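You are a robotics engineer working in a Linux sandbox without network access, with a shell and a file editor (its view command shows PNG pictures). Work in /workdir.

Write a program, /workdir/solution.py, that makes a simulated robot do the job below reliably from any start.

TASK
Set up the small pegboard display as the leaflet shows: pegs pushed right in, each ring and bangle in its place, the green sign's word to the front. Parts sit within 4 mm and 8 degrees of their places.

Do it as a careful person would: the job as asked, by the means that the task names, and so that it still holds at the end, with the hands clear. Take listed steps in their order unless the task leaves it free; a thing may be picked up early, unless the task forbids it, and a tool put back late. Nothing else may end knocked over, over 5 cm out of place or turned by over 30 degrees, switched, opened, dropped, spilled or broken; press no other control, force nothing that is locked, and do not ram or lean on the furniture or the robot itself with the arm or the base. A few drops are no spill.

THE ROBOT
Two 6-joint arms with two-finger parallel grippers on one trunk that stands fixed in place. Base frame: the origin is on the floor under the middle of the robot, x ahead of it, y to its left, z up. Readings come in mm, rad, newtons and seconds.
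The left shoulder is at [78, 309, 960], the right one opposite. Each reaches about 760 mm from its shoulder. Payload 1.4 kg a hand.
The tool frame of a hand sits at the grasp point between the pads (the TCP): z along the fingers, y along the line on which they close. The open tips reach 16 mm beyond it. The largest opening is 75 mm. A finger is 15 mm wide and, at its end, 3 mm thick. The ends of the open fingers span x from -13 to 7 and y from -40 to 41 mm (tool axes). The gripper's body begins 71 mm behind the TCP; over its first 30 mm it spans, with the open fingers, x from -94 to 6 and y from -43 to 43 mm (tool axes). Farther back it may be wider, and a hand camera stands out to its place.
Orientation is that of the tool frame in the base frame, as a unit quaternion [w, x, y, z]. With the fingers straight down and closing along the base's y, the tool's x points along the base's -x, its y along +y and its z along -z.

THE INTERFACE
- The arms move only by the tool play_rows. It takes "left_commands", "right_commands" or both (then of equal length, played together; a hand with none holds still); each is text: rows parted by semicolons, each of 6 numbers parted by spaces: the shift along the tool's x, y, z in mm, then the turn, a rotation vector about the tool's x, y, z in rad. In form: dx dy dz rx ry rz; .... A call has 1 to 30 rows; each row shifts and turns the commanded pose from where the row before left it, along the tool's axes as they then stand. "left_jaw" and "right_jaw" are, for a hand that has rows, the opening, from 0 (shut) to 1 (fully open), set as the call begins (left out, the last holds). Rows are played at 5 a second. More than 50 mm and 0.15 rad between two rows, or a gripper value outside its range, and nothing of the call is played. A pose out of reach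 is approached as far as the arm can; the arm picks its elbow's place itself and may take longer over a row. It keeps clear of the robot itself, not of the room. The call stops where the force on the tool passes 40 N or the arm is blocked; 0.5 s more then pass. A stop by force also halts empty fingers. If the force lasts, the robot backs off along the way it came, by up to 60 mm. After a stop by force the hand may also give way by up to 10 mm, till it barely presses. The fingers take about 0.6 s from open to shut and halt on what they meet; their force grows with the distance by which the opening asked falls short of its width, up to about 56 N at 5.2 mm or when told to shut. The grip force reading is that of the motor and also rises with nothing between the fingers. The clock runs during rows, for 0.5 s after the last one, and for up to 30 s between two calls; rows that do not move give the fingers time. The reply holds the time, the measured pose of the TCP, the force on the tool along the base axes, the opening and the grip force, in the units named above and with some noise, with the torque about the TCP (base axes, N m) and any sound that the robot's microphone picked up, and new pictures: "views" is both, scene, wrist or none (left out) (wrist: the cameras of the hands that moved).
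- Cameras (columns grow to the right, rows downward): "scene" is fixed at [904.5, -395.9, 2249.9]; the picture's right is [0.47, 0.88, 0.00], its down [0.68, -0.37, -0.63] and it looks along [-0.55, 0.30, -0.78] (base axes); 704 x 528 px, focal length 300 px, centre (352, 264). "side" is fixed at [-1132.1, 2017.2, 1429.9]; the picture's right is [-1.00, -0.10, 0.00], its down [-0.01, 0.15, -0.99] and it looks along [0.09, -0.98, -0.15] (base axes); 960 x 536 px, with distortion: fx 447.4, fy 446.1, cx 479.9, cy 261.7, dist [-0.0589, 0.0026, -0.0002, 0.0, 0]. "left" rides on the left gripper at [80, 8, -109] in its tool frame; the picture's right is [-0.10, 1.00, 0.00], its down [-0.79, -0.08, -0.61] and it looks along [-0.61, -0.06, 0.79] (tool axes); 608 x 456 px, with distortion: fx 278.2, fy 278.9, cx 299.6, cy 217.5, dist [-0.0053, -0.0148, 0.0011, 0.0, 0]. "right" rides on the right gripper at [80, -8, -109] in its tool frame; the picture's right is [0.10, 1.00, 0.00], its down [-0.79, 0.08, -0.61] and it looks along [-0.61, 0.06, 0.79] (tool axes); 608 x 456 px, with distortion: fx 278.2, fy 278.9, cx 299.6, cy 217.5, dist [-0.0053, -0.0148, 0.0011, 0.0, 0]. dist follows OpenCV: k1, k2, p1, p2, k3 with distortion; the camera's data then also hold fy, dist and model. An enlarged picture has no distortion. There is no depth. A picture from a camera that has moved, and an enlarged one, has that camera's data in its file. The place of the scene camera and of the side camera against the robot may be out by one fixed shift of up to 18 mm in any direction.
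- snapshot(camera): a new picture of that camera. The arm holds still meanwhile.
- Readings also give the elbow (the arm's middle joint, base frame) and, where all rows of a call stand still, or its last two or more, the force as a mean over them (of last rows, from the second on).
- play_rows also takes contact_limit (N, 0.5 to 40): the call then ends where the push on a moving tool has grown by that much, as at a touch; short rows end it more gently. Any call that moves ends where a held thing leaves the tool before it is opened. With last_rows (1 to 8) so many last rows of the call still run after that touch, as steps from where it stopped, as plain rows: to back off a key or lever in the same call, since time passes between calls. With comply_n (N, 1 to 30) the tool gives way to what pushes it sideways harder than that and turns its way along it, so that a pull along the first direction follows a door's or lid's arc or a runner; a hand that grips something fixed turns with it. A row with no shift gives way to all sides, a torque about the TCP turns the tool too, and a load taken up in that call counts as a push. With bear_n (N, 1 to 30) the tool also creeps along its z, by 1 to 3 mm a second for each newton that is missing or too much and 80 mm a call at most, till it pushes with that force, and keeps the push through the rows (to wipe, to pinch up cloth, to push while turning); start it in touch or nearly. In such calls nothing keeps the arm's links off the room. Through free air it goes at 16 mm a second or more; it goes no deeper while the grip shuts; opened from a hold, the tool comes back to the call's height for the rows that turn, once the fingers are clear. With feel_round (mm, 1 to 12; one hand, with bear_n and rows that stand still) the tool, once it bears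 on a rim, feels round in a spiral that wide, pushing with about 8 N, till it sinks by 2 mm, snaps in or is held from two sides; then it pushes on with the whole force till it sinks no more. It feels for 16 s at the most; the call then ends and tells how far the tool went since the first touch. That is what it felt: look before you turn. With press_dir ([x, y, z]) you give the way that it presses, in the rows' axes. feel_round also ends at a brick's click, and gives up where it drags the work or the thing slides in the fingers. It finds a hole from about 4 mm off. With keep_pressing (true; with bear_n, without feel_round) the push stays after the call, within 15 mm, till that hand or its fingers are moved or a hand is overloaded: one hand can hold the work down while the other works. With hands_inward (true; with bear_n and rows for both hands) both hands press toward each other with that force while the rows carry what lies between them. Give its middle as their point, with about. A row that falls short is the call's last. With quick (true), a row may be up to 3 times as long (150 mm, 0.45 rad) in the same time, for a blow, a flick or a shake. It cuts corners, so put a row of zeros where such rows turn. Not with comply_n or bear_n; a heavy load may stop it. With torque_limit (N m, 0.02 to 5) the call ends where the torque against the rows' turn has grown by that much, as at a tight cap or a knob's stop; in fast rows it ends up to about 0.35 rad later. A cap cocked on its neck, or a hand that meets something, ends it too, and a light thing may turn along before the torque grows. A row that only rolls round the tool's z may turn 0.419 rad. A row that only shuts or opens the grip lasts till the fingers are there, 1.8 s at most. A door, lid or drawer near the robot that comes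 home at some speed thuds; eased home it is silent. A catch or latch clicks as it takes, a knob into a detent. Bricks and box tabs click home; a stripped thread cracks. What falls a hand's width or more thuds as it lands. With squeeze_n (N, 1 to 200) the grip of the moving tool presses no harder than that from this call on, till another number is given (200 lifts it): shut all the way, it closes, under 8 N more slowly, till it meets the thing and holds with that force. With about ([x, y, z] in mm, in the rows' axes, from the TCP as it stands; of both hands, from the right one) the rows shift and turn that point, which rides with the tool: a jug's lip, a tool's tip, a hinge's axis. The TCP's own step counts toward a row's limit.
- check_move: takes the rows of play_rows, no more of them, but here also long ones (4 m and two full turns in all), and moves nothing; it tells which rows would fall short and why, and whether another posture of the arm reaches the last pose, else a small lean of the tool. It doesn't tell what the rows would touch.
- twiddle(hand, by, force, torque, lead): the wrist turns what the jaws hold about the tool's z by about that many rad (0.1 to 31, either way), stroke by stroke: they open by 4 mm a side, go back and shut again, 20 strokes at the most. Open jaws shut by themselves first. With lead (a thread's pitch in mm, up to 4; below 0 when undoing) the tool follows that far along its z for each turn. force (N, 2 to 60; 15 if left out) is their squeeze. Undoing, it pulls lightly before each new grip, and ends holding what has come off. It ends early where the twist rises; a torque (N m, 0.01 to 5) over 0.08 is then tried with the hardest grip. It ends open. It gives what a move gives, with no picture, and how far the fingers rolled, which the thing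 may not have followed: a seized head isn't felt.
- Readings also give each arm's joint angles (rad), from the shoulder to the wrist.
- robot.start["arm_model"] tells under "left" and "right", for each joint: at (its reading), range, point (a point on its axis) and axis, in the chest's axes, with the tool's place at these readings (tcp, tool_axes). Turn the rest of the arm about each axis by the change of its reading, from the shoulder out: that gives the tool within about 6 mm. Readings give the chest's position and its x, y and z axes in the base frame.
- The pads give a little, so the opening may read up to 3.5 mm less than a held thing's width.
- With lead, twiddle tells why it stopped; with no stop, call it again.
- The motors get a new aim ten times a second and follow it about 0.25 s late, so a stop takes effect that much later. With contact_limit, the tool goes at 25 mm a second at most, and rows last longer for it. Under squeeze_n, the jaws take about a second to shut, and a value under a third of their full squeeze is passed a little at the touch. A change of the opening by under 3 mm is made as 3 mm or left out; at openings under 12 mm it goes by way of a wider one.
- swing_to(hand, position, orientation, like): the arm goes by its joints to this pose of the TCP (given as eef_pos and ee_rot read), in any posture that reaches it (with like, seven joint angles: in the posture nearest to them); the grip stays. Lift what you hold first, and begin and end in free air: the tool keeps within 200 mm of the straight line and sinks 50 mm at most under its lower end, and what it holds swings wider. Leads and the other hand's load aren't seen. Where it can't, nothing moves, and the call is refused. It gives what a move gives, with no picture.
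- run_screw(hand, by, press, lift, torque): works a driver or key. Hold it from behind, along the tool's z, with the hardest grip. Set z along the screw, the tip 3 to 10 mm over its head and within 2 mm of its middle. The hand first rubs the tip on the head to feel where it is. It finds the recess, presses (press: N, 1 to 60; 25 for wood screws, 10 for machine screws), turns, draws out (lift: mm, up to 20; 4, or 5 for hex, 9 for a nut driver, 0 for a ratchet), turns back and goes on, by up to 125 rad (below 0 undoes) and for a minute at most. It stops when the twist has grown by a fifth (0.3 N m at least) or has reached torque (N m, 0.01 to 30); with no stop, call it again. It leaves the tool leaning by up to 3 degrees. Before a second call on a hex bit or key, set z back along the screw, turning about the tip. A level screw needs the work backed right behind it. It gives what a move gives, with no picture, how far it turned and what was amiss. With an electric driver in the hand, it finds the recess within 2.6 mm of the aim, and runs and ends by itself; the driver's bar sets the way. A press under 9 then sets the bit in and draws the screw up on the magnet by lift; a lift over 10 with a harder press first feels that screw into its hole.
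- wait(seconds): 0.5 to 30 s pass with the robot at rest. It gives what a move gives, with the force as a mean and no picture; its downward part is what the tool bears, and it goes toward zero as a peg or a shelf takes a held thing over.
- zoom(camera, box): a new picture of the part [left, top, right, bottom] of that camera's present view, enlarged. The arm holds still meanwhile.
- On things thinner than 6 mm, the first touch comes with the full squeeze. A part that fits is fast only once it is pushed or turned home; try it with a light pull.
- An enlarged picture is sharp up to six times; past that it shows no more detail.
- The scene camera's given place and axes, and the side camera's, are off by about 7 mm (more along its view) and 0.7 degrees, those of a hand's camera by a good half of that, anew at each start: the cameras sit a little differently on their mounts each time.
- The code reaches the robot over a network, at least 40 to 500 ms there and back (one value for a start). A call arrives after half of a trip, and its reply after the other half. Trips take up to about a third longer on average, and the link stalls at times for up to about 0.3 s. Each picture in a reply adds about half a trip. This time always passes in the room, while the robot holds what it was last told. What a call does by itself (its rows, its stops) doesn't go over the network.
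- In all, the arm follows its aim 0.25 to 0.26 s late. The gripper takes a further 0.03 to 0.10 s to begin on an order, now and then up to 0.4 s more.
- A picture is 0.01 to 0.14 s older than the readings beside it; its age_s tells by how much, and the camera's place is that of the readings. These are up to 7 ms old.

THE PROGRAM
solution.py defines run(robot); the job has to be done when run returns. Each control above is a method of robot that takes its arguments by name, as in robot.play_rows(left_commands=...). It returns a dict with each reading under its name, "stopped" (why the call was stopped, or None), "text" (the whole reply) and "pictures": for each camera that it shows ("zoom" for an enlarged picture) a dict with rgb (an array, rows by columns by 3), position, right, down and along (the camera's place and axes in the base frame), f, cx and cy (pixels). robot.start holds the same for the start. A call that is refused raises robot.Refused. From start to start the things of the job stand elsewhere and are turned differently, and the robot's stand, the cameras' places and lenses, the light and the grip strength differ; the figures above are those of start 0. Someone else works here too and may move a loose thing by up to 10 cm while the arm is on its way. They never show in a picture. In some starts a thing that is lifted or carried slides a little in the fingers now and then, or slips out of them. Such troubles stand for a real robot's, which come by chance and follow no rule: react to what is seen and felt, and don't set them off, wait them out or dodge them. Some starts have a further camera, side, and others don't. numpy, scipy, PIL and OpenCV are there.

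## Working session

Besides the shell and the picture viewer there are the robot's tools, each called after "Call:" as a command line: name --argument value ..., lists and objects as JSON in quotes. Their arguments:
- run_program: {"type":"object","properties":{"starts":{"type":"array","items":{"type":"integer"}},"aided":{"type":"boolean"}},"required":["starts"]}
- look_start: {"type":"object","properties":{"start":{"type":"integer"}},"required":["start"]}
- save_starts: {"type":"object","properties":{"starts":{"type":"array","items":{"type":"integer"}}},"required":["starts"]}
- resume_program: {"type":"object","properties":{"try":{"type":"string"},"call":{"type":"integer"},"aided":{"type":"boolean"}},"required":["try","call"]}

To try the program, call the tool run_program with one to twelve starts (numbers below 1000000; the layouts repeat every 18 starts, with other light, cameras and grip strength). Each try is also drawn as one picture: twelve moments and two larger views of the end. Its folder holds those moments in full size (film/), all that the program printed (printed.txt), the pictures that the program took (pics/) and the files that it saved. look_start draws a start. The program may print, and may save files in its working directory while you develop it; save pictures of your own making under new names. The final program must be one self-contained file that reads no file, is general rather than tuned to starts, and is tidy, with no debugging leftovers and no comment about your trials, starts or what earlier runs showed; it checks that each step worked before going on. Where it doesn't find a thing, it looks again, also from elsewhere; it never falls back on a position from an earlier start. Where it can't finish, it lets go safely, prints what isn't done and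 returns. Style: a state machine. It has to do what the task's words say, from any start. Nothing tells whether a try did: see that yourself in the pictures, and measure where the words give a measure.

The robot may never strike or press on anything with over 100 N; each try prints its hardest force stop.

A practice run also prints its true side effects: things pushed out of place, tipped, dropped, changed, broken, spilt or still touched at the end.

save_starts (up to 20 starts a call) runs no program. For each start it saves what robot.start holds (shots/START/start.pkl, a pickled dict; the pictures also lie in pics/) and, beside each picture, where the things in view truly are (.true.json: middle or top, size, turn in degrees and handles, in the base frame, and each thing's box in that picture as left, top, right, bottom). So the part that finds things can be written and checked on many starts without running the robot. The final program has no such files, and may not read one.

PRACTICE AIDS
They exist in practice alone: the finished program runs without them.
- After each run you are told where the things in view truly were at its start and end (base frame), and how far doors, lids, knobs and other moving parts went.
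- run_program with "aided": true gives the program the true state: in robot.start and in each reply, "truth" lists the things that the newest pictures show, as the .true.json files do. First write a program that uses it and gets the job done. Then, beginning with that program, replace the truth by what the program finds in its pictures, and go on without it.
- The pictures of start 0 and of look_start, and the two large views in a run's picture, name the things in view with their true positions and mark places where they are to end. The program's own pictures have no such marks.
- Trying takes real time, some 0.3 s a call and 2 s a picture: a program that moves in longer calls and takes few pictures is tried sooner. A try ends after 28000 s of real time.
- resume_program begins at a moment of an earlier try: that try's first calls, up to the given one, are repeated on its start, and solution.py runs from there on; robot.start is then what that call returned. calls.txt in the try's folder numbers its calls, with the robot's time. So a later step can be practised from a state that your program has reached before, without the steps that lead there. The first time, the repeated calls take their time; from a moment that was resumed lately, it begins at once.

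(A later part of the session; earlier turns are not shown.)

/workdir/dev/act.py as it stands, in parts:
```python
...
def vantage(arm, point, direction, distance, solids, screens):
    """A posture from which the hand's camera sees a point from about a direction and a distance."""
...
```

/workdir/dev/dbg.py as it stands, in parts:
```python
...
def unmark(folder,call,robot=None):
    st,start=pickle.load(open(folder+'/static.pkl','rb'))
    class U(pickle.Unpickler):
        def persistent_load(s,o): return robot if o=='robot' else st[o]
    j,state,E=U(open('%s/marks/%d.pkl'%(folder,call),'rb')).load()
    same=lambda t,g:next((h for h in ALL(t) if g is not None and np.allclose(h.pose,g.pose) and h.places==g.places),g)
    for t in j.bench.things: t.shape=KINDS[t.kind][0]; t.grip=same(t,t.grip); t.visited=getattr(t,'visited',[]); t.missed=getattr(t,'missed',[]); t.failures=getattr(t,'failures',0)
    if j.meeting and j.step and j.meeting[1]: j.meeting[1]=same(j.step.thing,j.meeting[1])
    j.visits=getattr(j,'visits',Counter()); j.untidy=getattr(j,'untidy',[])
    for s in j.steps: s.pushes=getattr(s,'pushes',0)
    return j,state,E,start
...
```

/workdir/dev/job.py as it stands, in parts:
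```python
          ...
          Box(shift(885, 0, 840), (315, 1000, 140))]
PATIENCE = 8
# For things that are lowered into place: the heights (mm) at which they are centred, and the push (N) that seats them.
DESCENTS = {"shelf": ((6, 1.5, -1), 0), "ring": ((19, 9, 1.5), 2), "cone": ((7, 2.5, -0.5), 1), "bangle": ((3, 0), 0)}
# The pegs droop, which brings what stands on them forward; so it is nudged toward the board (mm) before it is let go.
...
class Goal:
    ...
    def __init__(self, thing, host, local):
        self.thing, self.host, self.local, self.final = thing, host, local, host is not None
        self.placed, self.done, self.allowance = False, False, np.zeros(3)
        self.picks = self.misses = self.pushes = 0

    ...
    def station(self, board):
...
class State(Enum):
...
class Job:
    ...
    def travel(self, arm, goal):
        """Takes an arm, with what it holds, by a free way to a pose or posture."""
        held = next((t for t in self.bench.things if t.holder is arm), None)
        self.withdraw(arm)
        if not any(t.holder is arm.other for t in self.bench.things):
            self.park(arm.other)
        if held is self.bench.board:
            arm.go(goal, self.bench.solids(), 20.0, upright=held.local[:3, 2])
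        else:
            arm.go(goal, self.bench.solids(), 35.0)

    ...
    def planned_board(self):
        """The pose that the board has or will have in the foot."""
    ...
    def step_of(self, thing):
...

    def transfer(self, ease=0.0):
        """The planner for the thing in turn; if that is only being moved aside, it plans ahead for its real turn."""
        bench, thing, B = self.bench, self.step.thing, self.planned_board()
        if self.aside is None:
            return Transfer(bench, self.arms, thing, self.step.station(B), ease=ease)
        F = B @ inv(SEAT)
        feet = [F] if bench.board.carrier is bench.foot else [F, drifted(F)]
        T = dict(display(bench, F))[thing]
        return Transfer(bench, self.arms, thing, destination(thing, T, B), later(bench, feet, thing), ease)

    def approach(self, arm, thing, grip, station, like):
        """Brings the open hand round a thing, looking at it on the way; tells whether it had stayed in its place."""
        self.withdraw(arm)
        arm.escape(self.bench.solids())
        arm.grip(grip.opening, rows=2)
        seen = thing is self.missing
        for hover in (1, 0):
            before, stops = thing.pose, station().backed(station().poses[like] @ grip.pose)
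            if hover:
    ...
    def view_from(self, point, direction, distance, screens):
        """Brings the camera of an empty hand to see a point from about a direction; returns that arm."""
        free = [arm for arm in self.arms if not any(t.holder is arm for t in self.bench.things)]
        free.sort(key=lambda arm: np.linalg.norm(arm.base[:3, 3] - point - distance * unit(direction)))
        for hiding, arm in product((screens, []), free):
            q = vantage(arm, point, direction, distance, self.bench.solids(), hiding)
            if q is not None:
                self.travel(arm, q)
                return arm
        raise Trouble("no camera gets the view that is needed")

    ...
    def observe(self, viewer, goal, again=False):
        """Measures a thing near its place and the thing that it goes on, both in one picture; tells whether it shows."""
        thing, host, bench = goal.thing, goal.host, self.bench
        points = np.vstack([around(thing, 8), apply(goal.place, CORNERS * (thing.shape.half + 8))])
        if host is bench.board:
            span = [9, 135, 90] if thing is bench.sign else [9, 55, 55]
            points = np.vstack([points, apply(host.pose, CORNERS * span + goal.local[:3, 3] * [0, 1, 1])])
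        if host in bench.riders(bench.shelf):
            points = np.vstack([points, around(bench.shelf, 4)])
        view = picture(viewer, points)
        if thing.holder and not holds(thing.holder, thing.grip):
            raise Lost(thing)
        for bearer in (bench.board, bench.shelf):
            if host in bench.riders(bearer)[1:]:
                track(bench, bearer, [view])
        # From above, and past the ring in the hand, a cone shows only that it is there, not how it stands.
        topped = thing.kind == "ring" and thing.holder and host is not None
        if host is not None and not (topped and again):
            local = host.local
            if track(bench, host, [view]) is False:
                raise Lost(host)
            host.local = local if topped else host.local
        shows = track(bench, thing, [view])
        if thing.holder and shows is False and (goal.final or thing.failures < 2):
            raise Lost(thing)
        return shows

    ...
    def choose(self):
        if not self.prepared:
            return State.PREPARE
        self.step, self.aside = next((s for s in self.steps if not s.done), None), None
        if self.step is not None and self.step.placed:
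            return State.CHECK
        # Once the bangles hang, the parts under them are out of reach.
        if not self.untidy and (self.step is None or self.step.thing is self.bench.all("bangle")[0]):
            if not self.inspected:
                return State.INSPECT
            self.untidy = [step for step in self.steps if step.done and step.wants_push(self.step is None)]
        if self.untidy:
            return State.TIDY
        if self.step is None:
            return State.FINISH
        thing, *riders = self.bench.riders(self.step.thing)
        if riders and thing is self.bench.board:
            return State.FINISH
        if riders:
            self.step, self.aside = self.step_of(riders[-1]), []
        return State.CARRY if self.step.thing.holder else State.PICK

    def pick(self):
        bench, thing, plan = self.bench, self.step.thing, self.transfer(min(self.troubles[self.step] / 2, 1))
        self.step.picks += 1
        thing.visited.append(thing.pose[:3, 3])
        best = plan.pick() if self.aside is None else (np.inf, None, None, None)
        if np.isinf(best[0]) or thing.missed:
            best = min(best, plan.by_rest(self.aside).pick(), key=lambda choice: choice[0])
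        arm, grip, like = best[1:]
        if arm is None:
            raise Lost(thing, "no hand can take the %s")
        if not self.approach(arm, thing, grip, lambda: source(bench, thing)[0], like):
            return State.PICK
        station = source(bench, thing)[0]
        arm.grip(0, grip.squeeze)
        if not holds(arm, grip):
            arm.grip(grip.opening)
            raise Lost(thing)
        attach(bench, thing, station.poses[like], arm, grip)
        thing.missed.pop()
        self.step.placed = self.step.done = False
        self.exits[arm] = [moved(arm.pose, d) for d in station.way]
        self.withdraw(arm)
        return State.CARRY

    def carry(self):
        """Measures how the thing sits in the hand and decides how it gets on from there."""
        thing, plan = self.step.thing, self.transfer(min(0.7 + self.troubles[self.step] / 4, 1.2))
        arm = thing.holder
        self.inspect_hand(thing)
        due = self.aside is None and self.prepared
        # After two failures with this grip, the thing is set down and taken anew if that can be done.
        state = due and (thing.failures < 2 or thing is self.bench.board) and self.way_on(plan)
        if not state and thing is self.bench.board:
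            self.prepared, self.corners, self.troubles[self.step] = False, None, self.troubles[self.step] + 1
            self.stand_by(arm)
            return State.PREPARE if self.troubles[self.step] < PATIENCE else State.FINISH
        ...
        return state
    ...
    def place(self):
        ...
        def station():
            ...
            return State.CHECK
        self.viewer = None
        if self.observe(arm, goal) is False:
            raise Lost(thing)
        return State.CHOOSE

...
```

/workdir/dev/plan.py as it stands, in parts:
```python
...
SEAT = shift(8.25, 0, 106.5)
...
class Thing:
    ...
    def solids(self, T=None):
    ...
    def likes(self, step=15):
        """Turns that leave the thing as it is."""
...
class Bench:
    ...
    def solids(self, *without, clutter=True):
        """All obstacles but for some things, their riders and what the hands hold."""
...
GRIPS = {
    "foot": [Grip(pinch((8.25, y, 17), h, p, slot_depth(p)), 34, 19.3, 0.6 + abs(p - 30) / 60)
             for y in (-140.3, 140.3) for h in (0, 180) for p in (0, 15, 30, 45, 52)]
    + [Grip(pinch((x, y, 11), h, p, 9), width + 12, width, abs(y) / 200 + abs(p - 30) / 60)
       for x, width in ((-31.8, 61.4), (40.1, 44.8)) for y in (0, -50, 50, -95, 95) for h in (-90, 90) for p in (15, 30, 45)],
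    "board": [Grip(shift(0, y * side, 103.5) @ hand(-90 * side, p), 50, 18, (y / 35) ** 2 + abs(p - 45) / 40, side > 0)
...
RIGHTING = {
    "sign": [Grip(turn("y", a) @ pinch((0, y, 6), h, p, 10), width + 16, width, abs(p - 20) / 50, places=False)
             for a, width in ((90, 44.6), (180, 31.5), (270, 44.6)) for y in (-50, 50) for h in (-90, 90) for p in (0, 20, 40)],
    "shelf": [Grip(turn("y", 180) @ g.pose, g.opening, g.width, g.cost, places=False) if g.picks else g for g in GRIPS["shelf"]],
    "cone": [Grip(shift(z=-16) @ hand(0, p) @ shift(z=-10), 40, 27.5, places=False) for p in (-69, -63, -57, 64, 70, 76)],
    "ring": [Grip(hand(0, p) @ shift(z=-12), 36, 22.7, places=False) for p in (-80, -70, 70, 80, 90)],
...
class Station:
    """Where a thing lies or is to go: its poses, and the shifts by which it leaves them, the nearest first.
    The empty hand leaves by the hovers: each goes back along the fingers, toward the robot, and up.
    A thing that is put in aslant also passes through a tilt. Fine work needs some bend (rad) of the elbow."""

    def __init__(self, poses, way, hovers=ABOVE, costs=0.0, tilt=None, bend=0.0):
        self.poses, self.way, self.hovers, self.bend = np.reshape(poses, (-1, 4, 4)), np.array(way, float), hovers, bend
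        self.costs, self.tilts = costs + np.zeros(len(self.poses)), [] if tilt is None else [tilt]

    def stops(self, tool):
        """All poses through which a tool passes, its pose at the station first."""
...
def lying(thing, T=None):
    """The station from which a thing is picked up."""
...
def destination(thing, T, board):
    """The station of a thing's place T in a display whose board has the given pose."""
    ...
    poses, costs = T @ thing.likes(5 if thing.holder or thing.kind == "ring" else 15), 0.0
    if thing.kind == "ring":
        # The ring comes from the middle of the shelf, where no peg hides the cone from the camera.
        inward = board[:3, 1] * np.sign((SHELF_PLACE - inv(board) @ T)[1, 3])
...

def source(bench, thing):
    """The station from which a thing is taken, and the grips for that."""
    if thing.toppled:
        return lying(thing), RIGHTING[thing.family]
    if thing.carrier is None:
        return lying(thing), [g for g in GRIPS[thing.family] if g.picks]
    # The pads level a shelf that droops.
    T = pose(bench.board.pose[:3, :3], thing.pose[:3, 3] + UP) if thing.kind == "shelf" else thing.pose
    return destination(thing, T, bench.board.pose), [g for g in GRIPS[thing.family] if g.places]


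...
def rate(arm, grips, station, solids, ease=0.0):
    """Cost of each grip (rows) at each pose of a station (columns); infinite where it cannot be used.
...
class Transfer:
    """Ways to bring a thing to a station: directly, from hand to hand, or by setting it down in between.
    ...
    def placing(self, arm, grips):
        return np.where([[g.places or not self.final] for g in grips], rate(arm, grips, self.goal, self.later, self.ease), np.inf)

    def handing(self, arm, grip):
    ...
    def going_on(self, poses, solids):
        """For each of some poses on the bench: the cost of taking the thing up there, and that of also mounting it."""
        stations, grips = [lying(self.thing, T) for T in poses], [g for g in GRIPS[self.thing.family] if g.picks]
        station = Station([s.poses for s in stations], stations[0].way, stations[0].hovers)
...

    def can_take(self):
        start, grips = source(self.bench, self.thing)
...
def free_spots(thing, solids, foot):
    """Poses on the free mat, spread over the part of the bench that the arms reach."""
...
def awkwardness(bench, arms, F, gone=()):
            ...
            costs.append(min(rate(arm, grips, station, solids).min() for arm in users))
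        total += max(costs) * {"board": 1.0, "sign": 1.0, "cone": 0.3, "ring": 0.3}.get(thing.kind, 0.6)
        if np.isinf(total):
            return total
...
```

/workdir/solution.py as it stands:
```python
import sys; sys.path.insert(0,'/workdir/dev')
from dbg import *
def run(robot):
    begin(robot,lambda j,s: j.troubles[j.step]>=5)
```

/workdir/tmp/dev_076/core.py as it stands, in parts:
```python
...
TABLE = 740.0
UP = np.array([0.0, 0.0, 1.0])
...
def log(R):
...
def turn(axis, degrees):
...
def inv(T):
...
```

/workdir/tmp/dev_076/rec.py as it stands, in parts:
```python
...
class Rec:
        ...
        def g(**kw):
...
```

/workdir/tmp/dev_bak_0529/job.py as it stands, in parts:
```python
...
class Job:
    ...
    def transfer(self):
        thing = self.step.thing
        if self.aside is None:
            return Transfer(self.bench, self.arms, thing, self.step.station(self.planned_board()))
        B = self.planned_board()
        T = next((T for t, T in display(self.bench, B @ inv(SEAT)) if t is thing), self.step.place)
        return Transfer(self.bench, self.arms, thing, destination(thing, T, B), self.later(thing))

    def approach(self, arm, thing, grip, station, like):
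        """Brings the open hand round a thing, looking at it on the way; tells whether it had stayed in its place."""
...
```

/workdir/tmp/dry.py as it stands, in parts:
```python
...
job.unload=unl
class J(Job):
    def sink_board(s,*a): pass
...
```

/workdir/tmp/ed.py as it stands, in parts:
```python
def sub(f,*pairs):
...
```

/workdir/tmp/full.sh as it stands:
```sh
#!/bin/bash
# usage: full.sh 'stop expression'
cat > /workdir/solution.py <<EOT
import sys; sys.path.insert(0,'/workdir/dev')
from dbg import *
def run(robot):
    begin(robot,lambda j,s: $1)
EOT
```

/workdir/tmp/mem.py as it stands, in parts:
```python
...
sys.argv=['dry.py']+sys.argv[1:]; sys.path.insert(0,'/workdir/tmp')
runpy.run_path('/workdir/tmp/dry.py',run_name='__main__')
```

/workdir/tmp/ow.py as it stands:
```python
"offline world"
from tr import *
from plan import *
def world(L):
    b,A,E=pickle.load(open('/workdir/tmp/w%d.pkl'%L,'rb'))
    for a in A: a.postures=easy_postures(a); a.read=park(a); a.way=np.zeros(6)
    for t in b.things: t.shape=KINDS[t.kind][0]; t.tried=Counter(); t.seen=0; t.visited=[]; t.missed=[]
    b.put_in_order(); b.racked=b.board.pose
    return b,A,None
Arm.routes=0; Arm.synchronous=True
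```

```bash
cd /workdir/tmp; cp -r ../dev dev_078; cat ed.py; cat > e1.py <<'EOF'
from ed import *
sub('plan.py',
'''    A thing that is put in aslant also passes through a tilt. Fine work needs some bend (rad) of the elbow."""
''','''    A thing that is put in aslant also passes through a tilt. Fine work needs some bend (rad) of the elbow."""
''',
'''        self.costs, self.tilts = costs + np.zeros(len(self.poses)), [] if tilt is None else [tilt]
''','''        self.costs, self.tilts = costs + np.zeros(len(self.poses)), [] if tilt is None else [tilt]
        self.on_bench = self.poses[0, 2, 3] < TABLE + 50
''',
'''    if thing.kind == "ring":
        # The ring comes''','''    if thing.kind == "ring" and T[2, 3] < TABLE + 50:
        return Station(T @ thing.likes(), [26 * UP, 60 * UP], [(0, 0, 34), (0, 0, 60)], bend=0.85)
    if thing.kind == "ring":
        # The ring comes''',
'''def source(bench, thing):
    """The station from which a thing is taken, and the grips for that."""
    if thing.toppled:
        return lying(thing), RIGHTING[thing.family]
    if thing.carrier is None:
        return lying(thing), [g for g in GRIPS[thing.family] if g.picks]
''','''def picking(bench, thing):
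    """The grips for taking a thing from the bench; a cone that has its ring on is only taken by its base."""
    return [g for g in GRIPS[thing.family] if g.picks and (g.places or len(bench.riders(thing)) == 1)]


def source(bench, thing):
    """The station from which a thing is taken, and the grips for that."""
    if thing.toppled:
        return lying(thing), RIGHTING[thing.family]
    if thing.carrier is None:
        return lying(thing), picking(bench, thing)
''',
'''    return destination(thing, T, bench.board.pose), [g for g in GRIPS[thing.family] if g.places]
''','''    station = destination(thing, T, bench.board.pose)
    return station, [g for g in GRIPS[thing.family] if g.places or station.on_bench]
''',
'''        return np.where([[g.places or not self.final] for g in grips], rate(arm, grips, self.goal, self.later, self.ease), np.inf)
''','''        fit = [[g.places or self.goal.on_bench] for g in grips]
        return np.where(fit, rate(arm, grips, self.goal, self.later, self.ease), np.inf)
''',
'''for T in poses], [g for g in GRIPS[self.thing.family] if g.picks]''','''for T in poses], picking(self.bench, self.thing)''',
'''    def can_take(self):''','''    def least_cost(self):
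        """The cost of mounting the thing from the best of all free places on the bench."""
        spots = free_spots(self.thing, self.later, self.bench.foot.pose)
        return self.going_on(spots, self.later)[1].min() if spots else np.inf

    def can_take(self):''',
'''        total += max(costs) * {"board": 1.0, "sign": 1.0, "cone": 0.3, "ring": 0.3}.get(thing.kind, 0.6)
''','''        cost = min(max(costs), 6 if thing.kind == "ring" else np.inf)
        total += cost * {"board": 1.0, "sign": 1.0, "cone": 0.3, "ring": 0.3}.get(thing.kind, 0.6)
''')
sub('job.py',
'''        self.placed, self.done, self.allowance = False, False, np.zeros(3)
''','''        self.placed, self.done, self.early, self.allowance = False, False, False, np.zeros(3)
''',
'''        if held is self.bench.board:
            arm.go''','''        if held is self.bench.board or (held and len(self.bench.riders(held)) > 1):
            arm.go''',
'''    def transfer(self, ease=0.0):
        """The planner for the thing in turn; if that is only being moved aside, it plans ahead for its real turn."""
        bench, thing, B = self.bench, self.step.thing, self.planned_board()
        if self.aside is None:
            return Transfer(bench, self.arms, thing, self.step.station(B), ease=ease)
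        F = B @ inv(SEAT)
''','''    def transfer(self, ease=0.0):
        """The planner for the thing in turn; if that is only being moved aside, it plans ahead for its real turn."""
        if self.aside is None:
            return Transfer(self.bench, self.arms, self.step.thing, self.step.station(self.planned_board()), ease=ease)
        return self.ahead(self.step.thing, ease)

    def ahead(self, thing, ease):
        """The planner for a thing at the time when all that goes before it in the leaflet is mounted."""
        bench, B = self.bench, self.planned_board()
        F = B @ inv(SEAT)
''',
'''    def approach(self, arm, thing''','''    def early_ring(self, step):
        """The step of a cone's ring if that has yet to go on, and no hand could well do so on the shelf."""
        ring = next((s for s in self.steps if s.thing.kind == "ring" and s.host is step.thing and not s.done), None)
        if ring is not None and not ring.early:
            ring.early = self.ahead(ring.thing, 1.0 * step.done).least_cost() > EARLY
        return ring if ring is not None and ring.early else None

    def approach(self, arm, thing''',
'''            host.local = local if topped else host.local
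''','''            host.local = local if topped and host.carrier else host.local
''',
'''        thing, *riders = self.bench.riders(self.step.thing)
        if riders and thing is self.bench.board:
            return State.FINISH
        if riders:
''','''        thing = self.step.thing
        riders = [t for t in self.bench.riders(thing)[1:] if t.kind != "ring"]
        if riders and thing is self.bench.board:
            return State.FINISH
        if thing.kind == "ring" and not thing.holder and self.early_ring(self.step_of(self.step.host)):
            riders = [self.step.host]
        if riders:
''',
'''        if np.isinf(best[0]) or thing.missed:
''','''        if np.isfinite(best[0]) and self.early_ring(self.step):
            self.step = self.early_ring(self.step)
            return State.CHECK if self.step.placed else State.PICK
        if np.isinf(best[0]) or thing.missed:
''',
'''        due = self.aside is None and self.prepared
''','''        due = self.aside is None and self.prepared and not self.early_ring(self.step)
''',
'''PATIENCE = 8
''','''PATIENCE = 8
EARLY = 9.0
''')
sub('dbg.py','''s.pushes=getattr(s,'pushes',0)''','''s.pushes=getattr(s,'pushes',0); s.early=getattr(s,'early',False)''')
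EOF
python e1.py; cat >> dry.py <<'EOF'
EOF
python - <<'EOF'
s=open('/workdir/tmp/dry.py').read()
s=s.replace("class J(Job):","_lc=Transfer.least_cost\ndef lc(s):\n    c=_lc(s); J.me.log.append('{%.1f}'%c); return c\nTransfer.least_cost=lc\nclass J(Job):").replace("s.L=L;","J.me=s; s.L=L;")
open('/workdir/tmp/dry.py','w').write(s)
EOF
export OMP_NUM_THREADS=1 OPENBLAS_NUM_THREADS=1; (python dry.py 10 4 > d1.txt &  python dry.py 35 1 2 > d2.txt; wait); cut -c1-900 d1.txt d2.txt
```

```text
def sub(f,*pairs):
    p='/workdir/dev/'+f; s=open(p).read()
    for a,b in zip(pairs[::2],pairs[1::2]):
        assert s.count(a)==1,(s.count(a),a)
        s=s.replace(a,b)
    open(p,'w').write(s)
def cut(f,a,b,new):
    p='/workdir/dev/'+f; s=open(p).read(); i=s.index(a); j=s.index(b,i+1) if b else len(s)
    open(p,'w').write(s[:i]+new+s[j:])
L10 ~orange:r2[384,72] ~teal:r7[384,-152] ~pink:r8[664,-334] ~purple:r8[538,-68] ~purple:l3[594,394] ~cone:r6[594,-348] ~cone:r15[454,-124] ~ring:r7[370,2] ~ring:r10[440,114] slide[663,-90,-156] slide[662,-93,-142] slide[663,-93,-71] slide[505,-226,-43] board:l7 > q1.8 shelf:l6 > cone:r6 {4.5}[454,-82] {4.5} cone:r2 {4.5} q1.3 {inf} ring:r8 q1.9 cone:r3 q1.4 {3.5} ring:r2 q1.1 orange:l2 teal:r8 pink:r4 purple:l8[398,86] purple:r3[384,128] purple:r4 sign:l3[552,156] sign:l2[412,114] sign:r7 q1.4 [798, 318] 168s 234MB
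L4 (PREPARE 17s) slide[563,-31,25] board:l7 q1.1 shelf:r11 > {4.3} cone:r2 {4.3} q1.1 cone:r7 {inf}[328,114] ring:r7 q1.4 cone:l0 q0.9 {2.9} ring:r8[314,86] {2.9} ring:r7[328,156] {2.9} ring:l7[328,254] {2.9} ring:l8[328,212] {2.9} ring:l6[314,296] {2.9} ring:l7[454,184] {2.9} ring:l8[594,226] {2.9} ring:l8[356,114] {2.9} ring:r7[580,-236] {2.9} ring:r8[440,-68] {2.9} ring:r3[580,-348] {2.9} ring:r7[538,-362] {2.9} ring:r6[314,100] {2.9} ring:l2[412,212] {2.9} ring:l3[370,198] {2.9} ring:l7[594,394] {2.9} ring:l8[594,338] {2.8} ring:l7[412,100] {2.9} ring:l3[594,268] {2.9} ring:l9[622,296] {2.8} ring:l8[440,142] {2.9} ring:l5[412,170] {2.8} ring:l6[552,226] {2.9} ring:l7[552,338] {2.9} ring:l6[328,198] {2.8} ring:r8[622,-348] {2.9} ring:r9[356,114] {2.9} ring:r7[328,142] {2.8} ring:l3 q1.4 orange:r5 teal:r0 pink:r0 purple:r0[454,-152] purple:l4 sign:l4 q0.9 [1040, 403] 335s 234MB
L35 ~shelf:l2[426,198] ~sign:l3[636,324] slide[567,13,28] board:l3 q1.2 shelf:l10 > cone:r6 {4.1}[384,114] {4.1} cone:l1 {4.1} q1.2 cone:r9 {inf}[384,114] ring:r10 q1.8 cone:l0 q1.1 {2.8} ring:r8[384,114] {2.8} ring:l0[370,72] {2.8} ring:l0 q1.1 orange:r5 teal:r0 pink:r0 purple:r2[538,-334] purple:r3[496,-138] purple:l4 sign:l4 q1 [642, 271] 137s 192MB
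L1 (PREPARE 18s) slide[506,76,28] board:l2 q1.5 shelf:r11 > cone:r7 {2.9}[300,240] {2.9} cone:l1 {2.9} q1.7 cone:r6 {2.4}[230,212] {2.4} cone:l0 {2.4} q1.4 {2.2} ring:r0 q0.9 {2} ring:r8[244,226] {2} ring:l0 q1.3 orange:l3 teal:r0 pink:l3 purple:l4 sign:l3 q1.4 [548, 241] 134s 223MB
L2 (PREPARE 17s) slide[508,-24,24] board:l2 q1.2 shelf:r6 > {3.5} cone:r2 {3.5} q1.3 cone:r6 {3.8}[258,142] {3.8} cone:l0 {3.8} q1.3 {2.4} ring:r0 q1.4 {2.8} ring:r7[272,128] {2.8} ring:l0 q1 orange:l3 teal:r0 pink:r0 purple:r0 sign:l4 q1.2 [533, 235] 111s 223MB
```

```bash
cd /workdir/tmp; cat > e1.py <<'EOF'
from ed import *
sub('plan.py',
'''        cost = min(max(costs), 6 if thing.kind == "ring" else np.inf)
        total += cost * {"board": 1.0, "sign": 1.0, "cone": 0.3, "ring": 0.3}.get(thing.kind, 0.6)
''','''        cost = min(max(costs), 8 if thing.kind == "ring" else np.inf)
        total += cost * {"board": 1.0, "sign": 1.0, "ring": 0.25}.get(thing.kind, 0.6)
''')
sub('job.py',
'''self.picks = self.misses = self.pushes = 0''','''self.picks = self.rests = self.misses = self.pushes = 0''',
'''            ring.early = self.ahead(ring.thing, 1.0 * step.done).least_cost() > EARLY
''','''            cost = self.ahead(ring.thing, 1.0 * step.done).least_cost()
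            ring.early = np.isinf(cost) if step.done else cost > AWKWARD
''',
'''EARLY = 9.0
''','''# The cost of putting a ring on a mounted cone from which on that is rather done on the bench.
AWKWARD = 4.0
''',
'''self.transfer(min(self.troubles[self.step] / 2, 1))''','''self.transfer(min(self.troubles[self.step] / 2 + self.step.rests / 3, 1))''',
'''        self.viewer = None
        if self.observe(arm, goal) is False:
''','''        self.viewer = None
        self.step.rests += self.aside is None
        if self.observe(arm, goal) is False:
''')
sub('dbg.py','''s.early=getattr(s,'early',False)''','''s.early=getattr(s,'early',False); s.rests=getattr(s,'rests',0)''')
EOF
python e1.py; export OMP_NUM_THREADS=1 OPENBLAS_NUM_THREADS=1; nohup python dry.py 4 28 0 1 2 3 5 6 7 > dryA.txt 2>&1 &
cd /workdir/tmp; export OMP_NUM_THREADS=1 OPENBLAS_NUM_THREADS=1; nohup python dry.py 17 12 8 9 11 13 14 15 16 > dryB.txt 2>&1 & sleep 570; cut -c1-700 /workdir/tmp/dryA.txt /workdir/tmp/dryB.txt
```

```text
L4 (PREPARE 16s) ~shelf:l2[594,338] ~sign:l2[356,184] slide[527,45,23] board:l2 q1.3 shelf:l10 > cone:r7 {3.8}[356,114] {3.8} cone:l3 {3.8} q1.5 cone:r7 {3.5}[425,-124] {3.5} cone:l2 {3.5} q1.3 {3.2} ring:r0 q1 {3} ring:r8[356,114] {3} ring:l2 q1.1 orange:r6 teal:r0 pink:r0 purple:r2[454,-124] purple:l4 sign:l3 q1.1 [603, 259] 141s 184MB
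L28 ~orange:r2[384,72] ~teal:r9[678,-334] ~pink:r8[538,-68] ~pink:l3[594,394] ~purple:r8[538,-68] ~purple:l8[664,310] ~cone:r6[384,-110] ~cone:r15[370,-180] ~ring:r7[370,2] ~ring:r10[580,-334] slide[665,-90,-150] slide[666,-91,-76] slide[508,-207,-43] board:l7 > q1.8 shelf:l6 > cone:r6 {5.7}[608,-250] ring:r8 q1.1 
   TROUBLE CHECK ring: no camera gets the view that is needed @['check','facing','view_from'] 
   TROUBLE CHECK ring: no camera gets the view that is needed @['check','facing','view_from'] 
   TROUBLE CHECK ring: no camera gets the view that is needed @['check','facing','view_from'] 
   TROUBLE CHECK ring: no camera gets the view that is needed @['check','facing','view_from'] cone:r1 q1.3 {4.9} ring:r7 q2.3 cone:r2 q1.5 orange:l2 teal:r9 pink:l3 purple:l3[412,114] purple:r3 sign:l3[551,156] sign:l2[412,114] sign:r7 q1.3 [792, 314] 205s 291MB
L0 (PREPARE 17s) ~shelf:l2[398,268] ~sign:l3[398,86] slide[543,104,35] board:l3 q1.6 shelf:l6 > cone:r6 {3.2}[468,2] {3.2} cone:l3 {3.2} q1.5 cone:r8 {2.9}[356,198] {2.9} cone:l0 {2.9} q1.4 {2.5} ring:r8[356,184] {2.5} ring:l0 q1.4 {2.4} ring:r8[356,184] {2.4} ring:l0 q1.3 orange:r6 teal:r0 pink:r0 purple:r2[482,-54] purple:l3 sign:l3 q1.2 [626, 265] 134s 291MB
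L17 ~shelf:l2[426,198] ~sign:l3[636,324] slide[565,16,28] board:l3 q1.2 shelf:l10 > cone:r6 {4.1}[384,142] ring:r8 q1.2 cone:l1 q1.4 cone:r9 {inf}[370,100] ring:r10 q1.9 cone:l0 q1.1 orange:r5 teal:r0 pink:r0 purple:r9 sign:l4 q1 [569, 247] 117s 184MB
L12 (PREPARE 19s) ~sign:l3[412,-180] ~cone:r6[370,212] ~cone:r6[524,-194] slide[571,105,168] slide[572,104,78] slide[536,89,36] board:l2 q1.4 shelf:l10 > {3.1} cone:l1 {3.1} q1.5 cone:r7 {2.9}[314,198] {2.9} cone:l0 {2.9} q1.3 {2.3} ring:r8[328,156] {2.3} ring:l0 q1.4 {2.4} ring:r9[328,156] {2.4} ring:l0 q1.1 orange:l3 teal:r0 pink:l3 purple:r7[440,-40] purple:l3 sign:l4 q1.4 [658, 271] 175s 248MB
L8 (PREPARE 17s) ~cone:l10[230,156] ~cone:r7[594,-208] slide[533,74,27] board:l2 q1.4 shelf:l6 > {3} cone:l1 {3} q1.6 cone:r6 {2.6}[244,184] {2.6} cone:l1 {2.6} q1.4 {2.3} ring:r7[244,170] {2.3} ring:l0 q1.4 {2.2} ring:r8[244,170] {2.2} ring:l0 q1.2 orange:r6 teal:r6 pink:l3 purple:l4 sign:l22 q1 [589, 253] 170s 258MB
```

```bash
cd /workdir/tmp; cat > e1.py <<'EOF'
from ed import *
sub('job.py',
'''        """Brings the camera of an empty hand to see a point from about a direction; returns that arm."""
''','''        """Brings the camera of an empty hand to see a point from about a direction, or else another; returns that arm."""
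''',
'''        for hiding, arm in product((screens, []), free):
            q = vantage(arm, point, direction, distance, self.bench.solids(), hiding)
''','''        for hiding, angle, arm in product((screens, []), (0, -1, 1, -2, 2), free):
            q = vantage(arm, point, rot(angle * UP) @ direction, distance, self.bench.solids(), hiding)
''')
EOF
python e1.py; sleep 420; cut -c1-700 /workdir/tmp/dryA.txt /workdir/tmp/dryB.txt | grep -v "^L\(4\|28\|0\|17\|12\|8\) \|TROUBLE CHECK" | sed 's/ {[0-9.]*}\[/[/g'
```

```text
L1 (PREPARE 17s) slide[506,76,28] board:l2 q1.5 shelf:r11 > cone:r7[300,240] {2.9} cone:l1 {2.9} q1.7 cone:r6[230,212] {2.4} cone:l0 {2.4} q1.4 {2.2} ring:r0 q0.9 {2} ring:r8[244,226] {2} ring:l0 q1.3 orange:l3 teal:r0 pink:l3 purple:l4 sign:l3 q1.4 [548, 241] 149s 291MB
L2 (PREPARE 19s) slide[508,-24,24] board:l2 q1.2 shelf:r6 > {3.5} cone:r2 {3.5} q1.3 cone:r6[258,142] {3.8} cone:l0 {3.8} q1.3 {2.4} ring:r0 q1.4 {2.8} ring:r7[272,128] {2.8} ring:l0 q1 orange:l3 teal:r0 pink:r0 purple:r0 sign:l4 q1.2 [533, 235] 119s 291MB
L3 (PREPARE 16s) ~cone:r12[580,-180] slide[597,155,28] board:l3 q1.1 shelf:l10 > cone:r6[328,128] {2.7} cone:l2 {2.7} q1.5 cone:r7[356,198] {2.6} cone:l1 {2.6} q1.4 {2.1} ring:r8[328,170] {2.1} ring:l0 q1.4 {2.2} ring:r8[328,170] {2.2} ring:l0 q1.3 orange:r7 teal:r7 pink:r1 purple:r0 sign:l14 q1 [589, 253] 142s 291MB
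L5 (PREPARE 16s) slide[541,14,17] board:l3 q1.1 shelf:l10 > cone:r7[328,156] {3} cone:l1 {3} q1.5 cone:r6[328,170] {2.8} cone:l1 {2.8} q1.3 {2.3} ring:r7[314,142] {2.3} ring:l0 q1.3 {2.4} ring:r8[328,170] {2.4} ring:l0 q1.1 orange:r6 teal:r0 pink:r0 purple:r0 sign:l4 q1 [562, 247] 118s 291MB
L9 (PREPARE 22s) slide[487,-45,9] board:l3 q1.2 shelf:r7 > cone:r7[328,212] {2.9} cone:l2 {2.9} q1.5 {2.6} cone:r2 {2.6} q1.8 {2.2} ring:r0 q1.5 {2.3} ring:r7[300,128] {2.2} ring:l0 q1.1 orange:r5 teal:r0 pink:r0 purple:r2[356,-208] purple:l4 sign:l4 q1.1 [550, 241] 137s 258MB
L11 (PREPARE 20s) slide[478,-7,11] board:l2 q1.3 shelf:l2[257,240] shelf:r11 > cone:r6[230,184] {2.7} cone:l2 {2.7} q1.6 {2.3} cone:r2 {2.3} q1.7 {2.1} ring:r0 q1.3 {1.9} ring:r7[244,184] {1.9} ring:l0 q1.4 orange:r5 teal:r0 pink:l3 purple:l4 sign:l4 q1.4 [546, 241] 132s 258MB
L13 (PREPARE 18s) ~cone:l10[314,408] slide[541,102,31] board:l2 q1.4 shelf:l10 > {2.9} cone:l1 {2.9} q1.7 cone:r7[342,240] {2.5} cone:l1 {2.5} q1.4 {2.3} ring:r9[314,226] {2.3} ring:l0 q1.4 {2.2} ring:r9[314,212] {2.2} ring:l0 q1.2 orange:r2 teal:r6 pink:r1 purple:r0 sign:l3 q1.2 [568, 247] 129s 258MB
L14 (PREPARE 23s) slide[556,44,32] board:l2 q1.2 peg:l4[328,-40] shelf:l6 > cone:l7[328,436] {3.7} cone:l1 {3.7} q1.4 cone:l6[370,310] {3.8} cone:l0 {3.8} q1.4 {2.5} ring:r8[286,226] {2.5} ring:l0 q1.2 {2.8} ring:r8[286,226] {2.8} ring:l0 q1 orange:l3 teal:l3 pink:l3 purple:l4 sign:l4 q1.3 [581, 253] 135s 258MB
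```

```bash
cd /workdir; cut -c1-600 tmp/dryA.txt tmp/dryB.txt | grep "^L\(6\|7\|15\|16\) \|TROUBLE" | grep -v "TROUBLE CHECK" | sed 's/ {[0-9.]*}//g'; ps aux | grep dry.py | grep -v grep | wc -l
grep -n "early_ring" dev/job.py
```

```text
L6 (PREPARE 16s) slide[494,64,15] board:l2 q1.4 shelf:l0[314,58] shelf:r6 > cone:r7[314,198] cone:l2 q1.9 cone:r2 q1.2 ring:l0 q1.8 ring:r0 q1.2 orange:r6 teal:r0 pink:l3 purple:l4 sign:l3 q1.2 [534, 235] 116s 291MB
L15 (PREPARE 16s) slide[522,11,16] board:l3 q1.2 shelf:l5 > cone:r7[258,254] cone:l2 q1.4 cone:r6[230,156] cone:l1 q1.3 ring:r0[328,170] ring:l0 q1.4 ring:r7[258,156] ring:l0 q1.2 orange:r6 teal:r0 pink:l3 purple:r5 sign:l4 q1 [566, 247] 139s 258MB
2
200:    def early_ring(self, step):
404:        if thing.kind == "ring" and not thing.holder and self.early_ring(self.step_of(self.step.host)):
415:        if np.isfinite(best[0]) and self.early_ring(self.step):
416:            self.step = self.early_ring(self.step)
442:        due = self.aside is None and self.prepared and not self.early_ring(self.step)
```

```bash
cd /workdir; bash tmp/full.sh 'j.troubles[j.step]>=5'; sed -i 's/^def run/job.AWKWARD=0\ndef run/' solution.py; cat solution.py; sleep 60; cut -c1-600 tmp/dryA.txt tmp/dryB.txt | grep "^L\(7\|16\) " | sed 's/ {[0-9.]*}//g'
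```

```text
import sys; sys.path.insert(0,'/workdir/dev')
from dbg import *
job.AWKWARD=0
def run(robot):
    begin(robot,lambda j,s: j.troubles[j.step]>=5)
L7 ~cone:l6[328,86] slide[499,-58,20] board:l2 q1.1 shelf:r6 > cone:l0 q1.5 cone:r6[258,156] ring:r7 q1.4 cone:l0 q1.2 ring:r0 q1.5 orange:r5 teal:r0 pink:l3 purple:r0 sign:l4 q1.1 [530, 235] 104s 291MB
L16 (PREPARE 15s) ~cone:l6[440,44] slide[580,123,20] board:l7 q1.1 shelf:l10 > cone:l2 q1.6 cone:r7[342,198] cone:l0 q1.3 ring:r8[328,184] ring:l0 q1.5 ring:r8[328,184] ring:l0 q1.3 orange:r7 teal:r7 pink:l3 purple:l4 sign:l2[482,-96] sign:l4 q0.9 [591, 253] 124s 304MB
```

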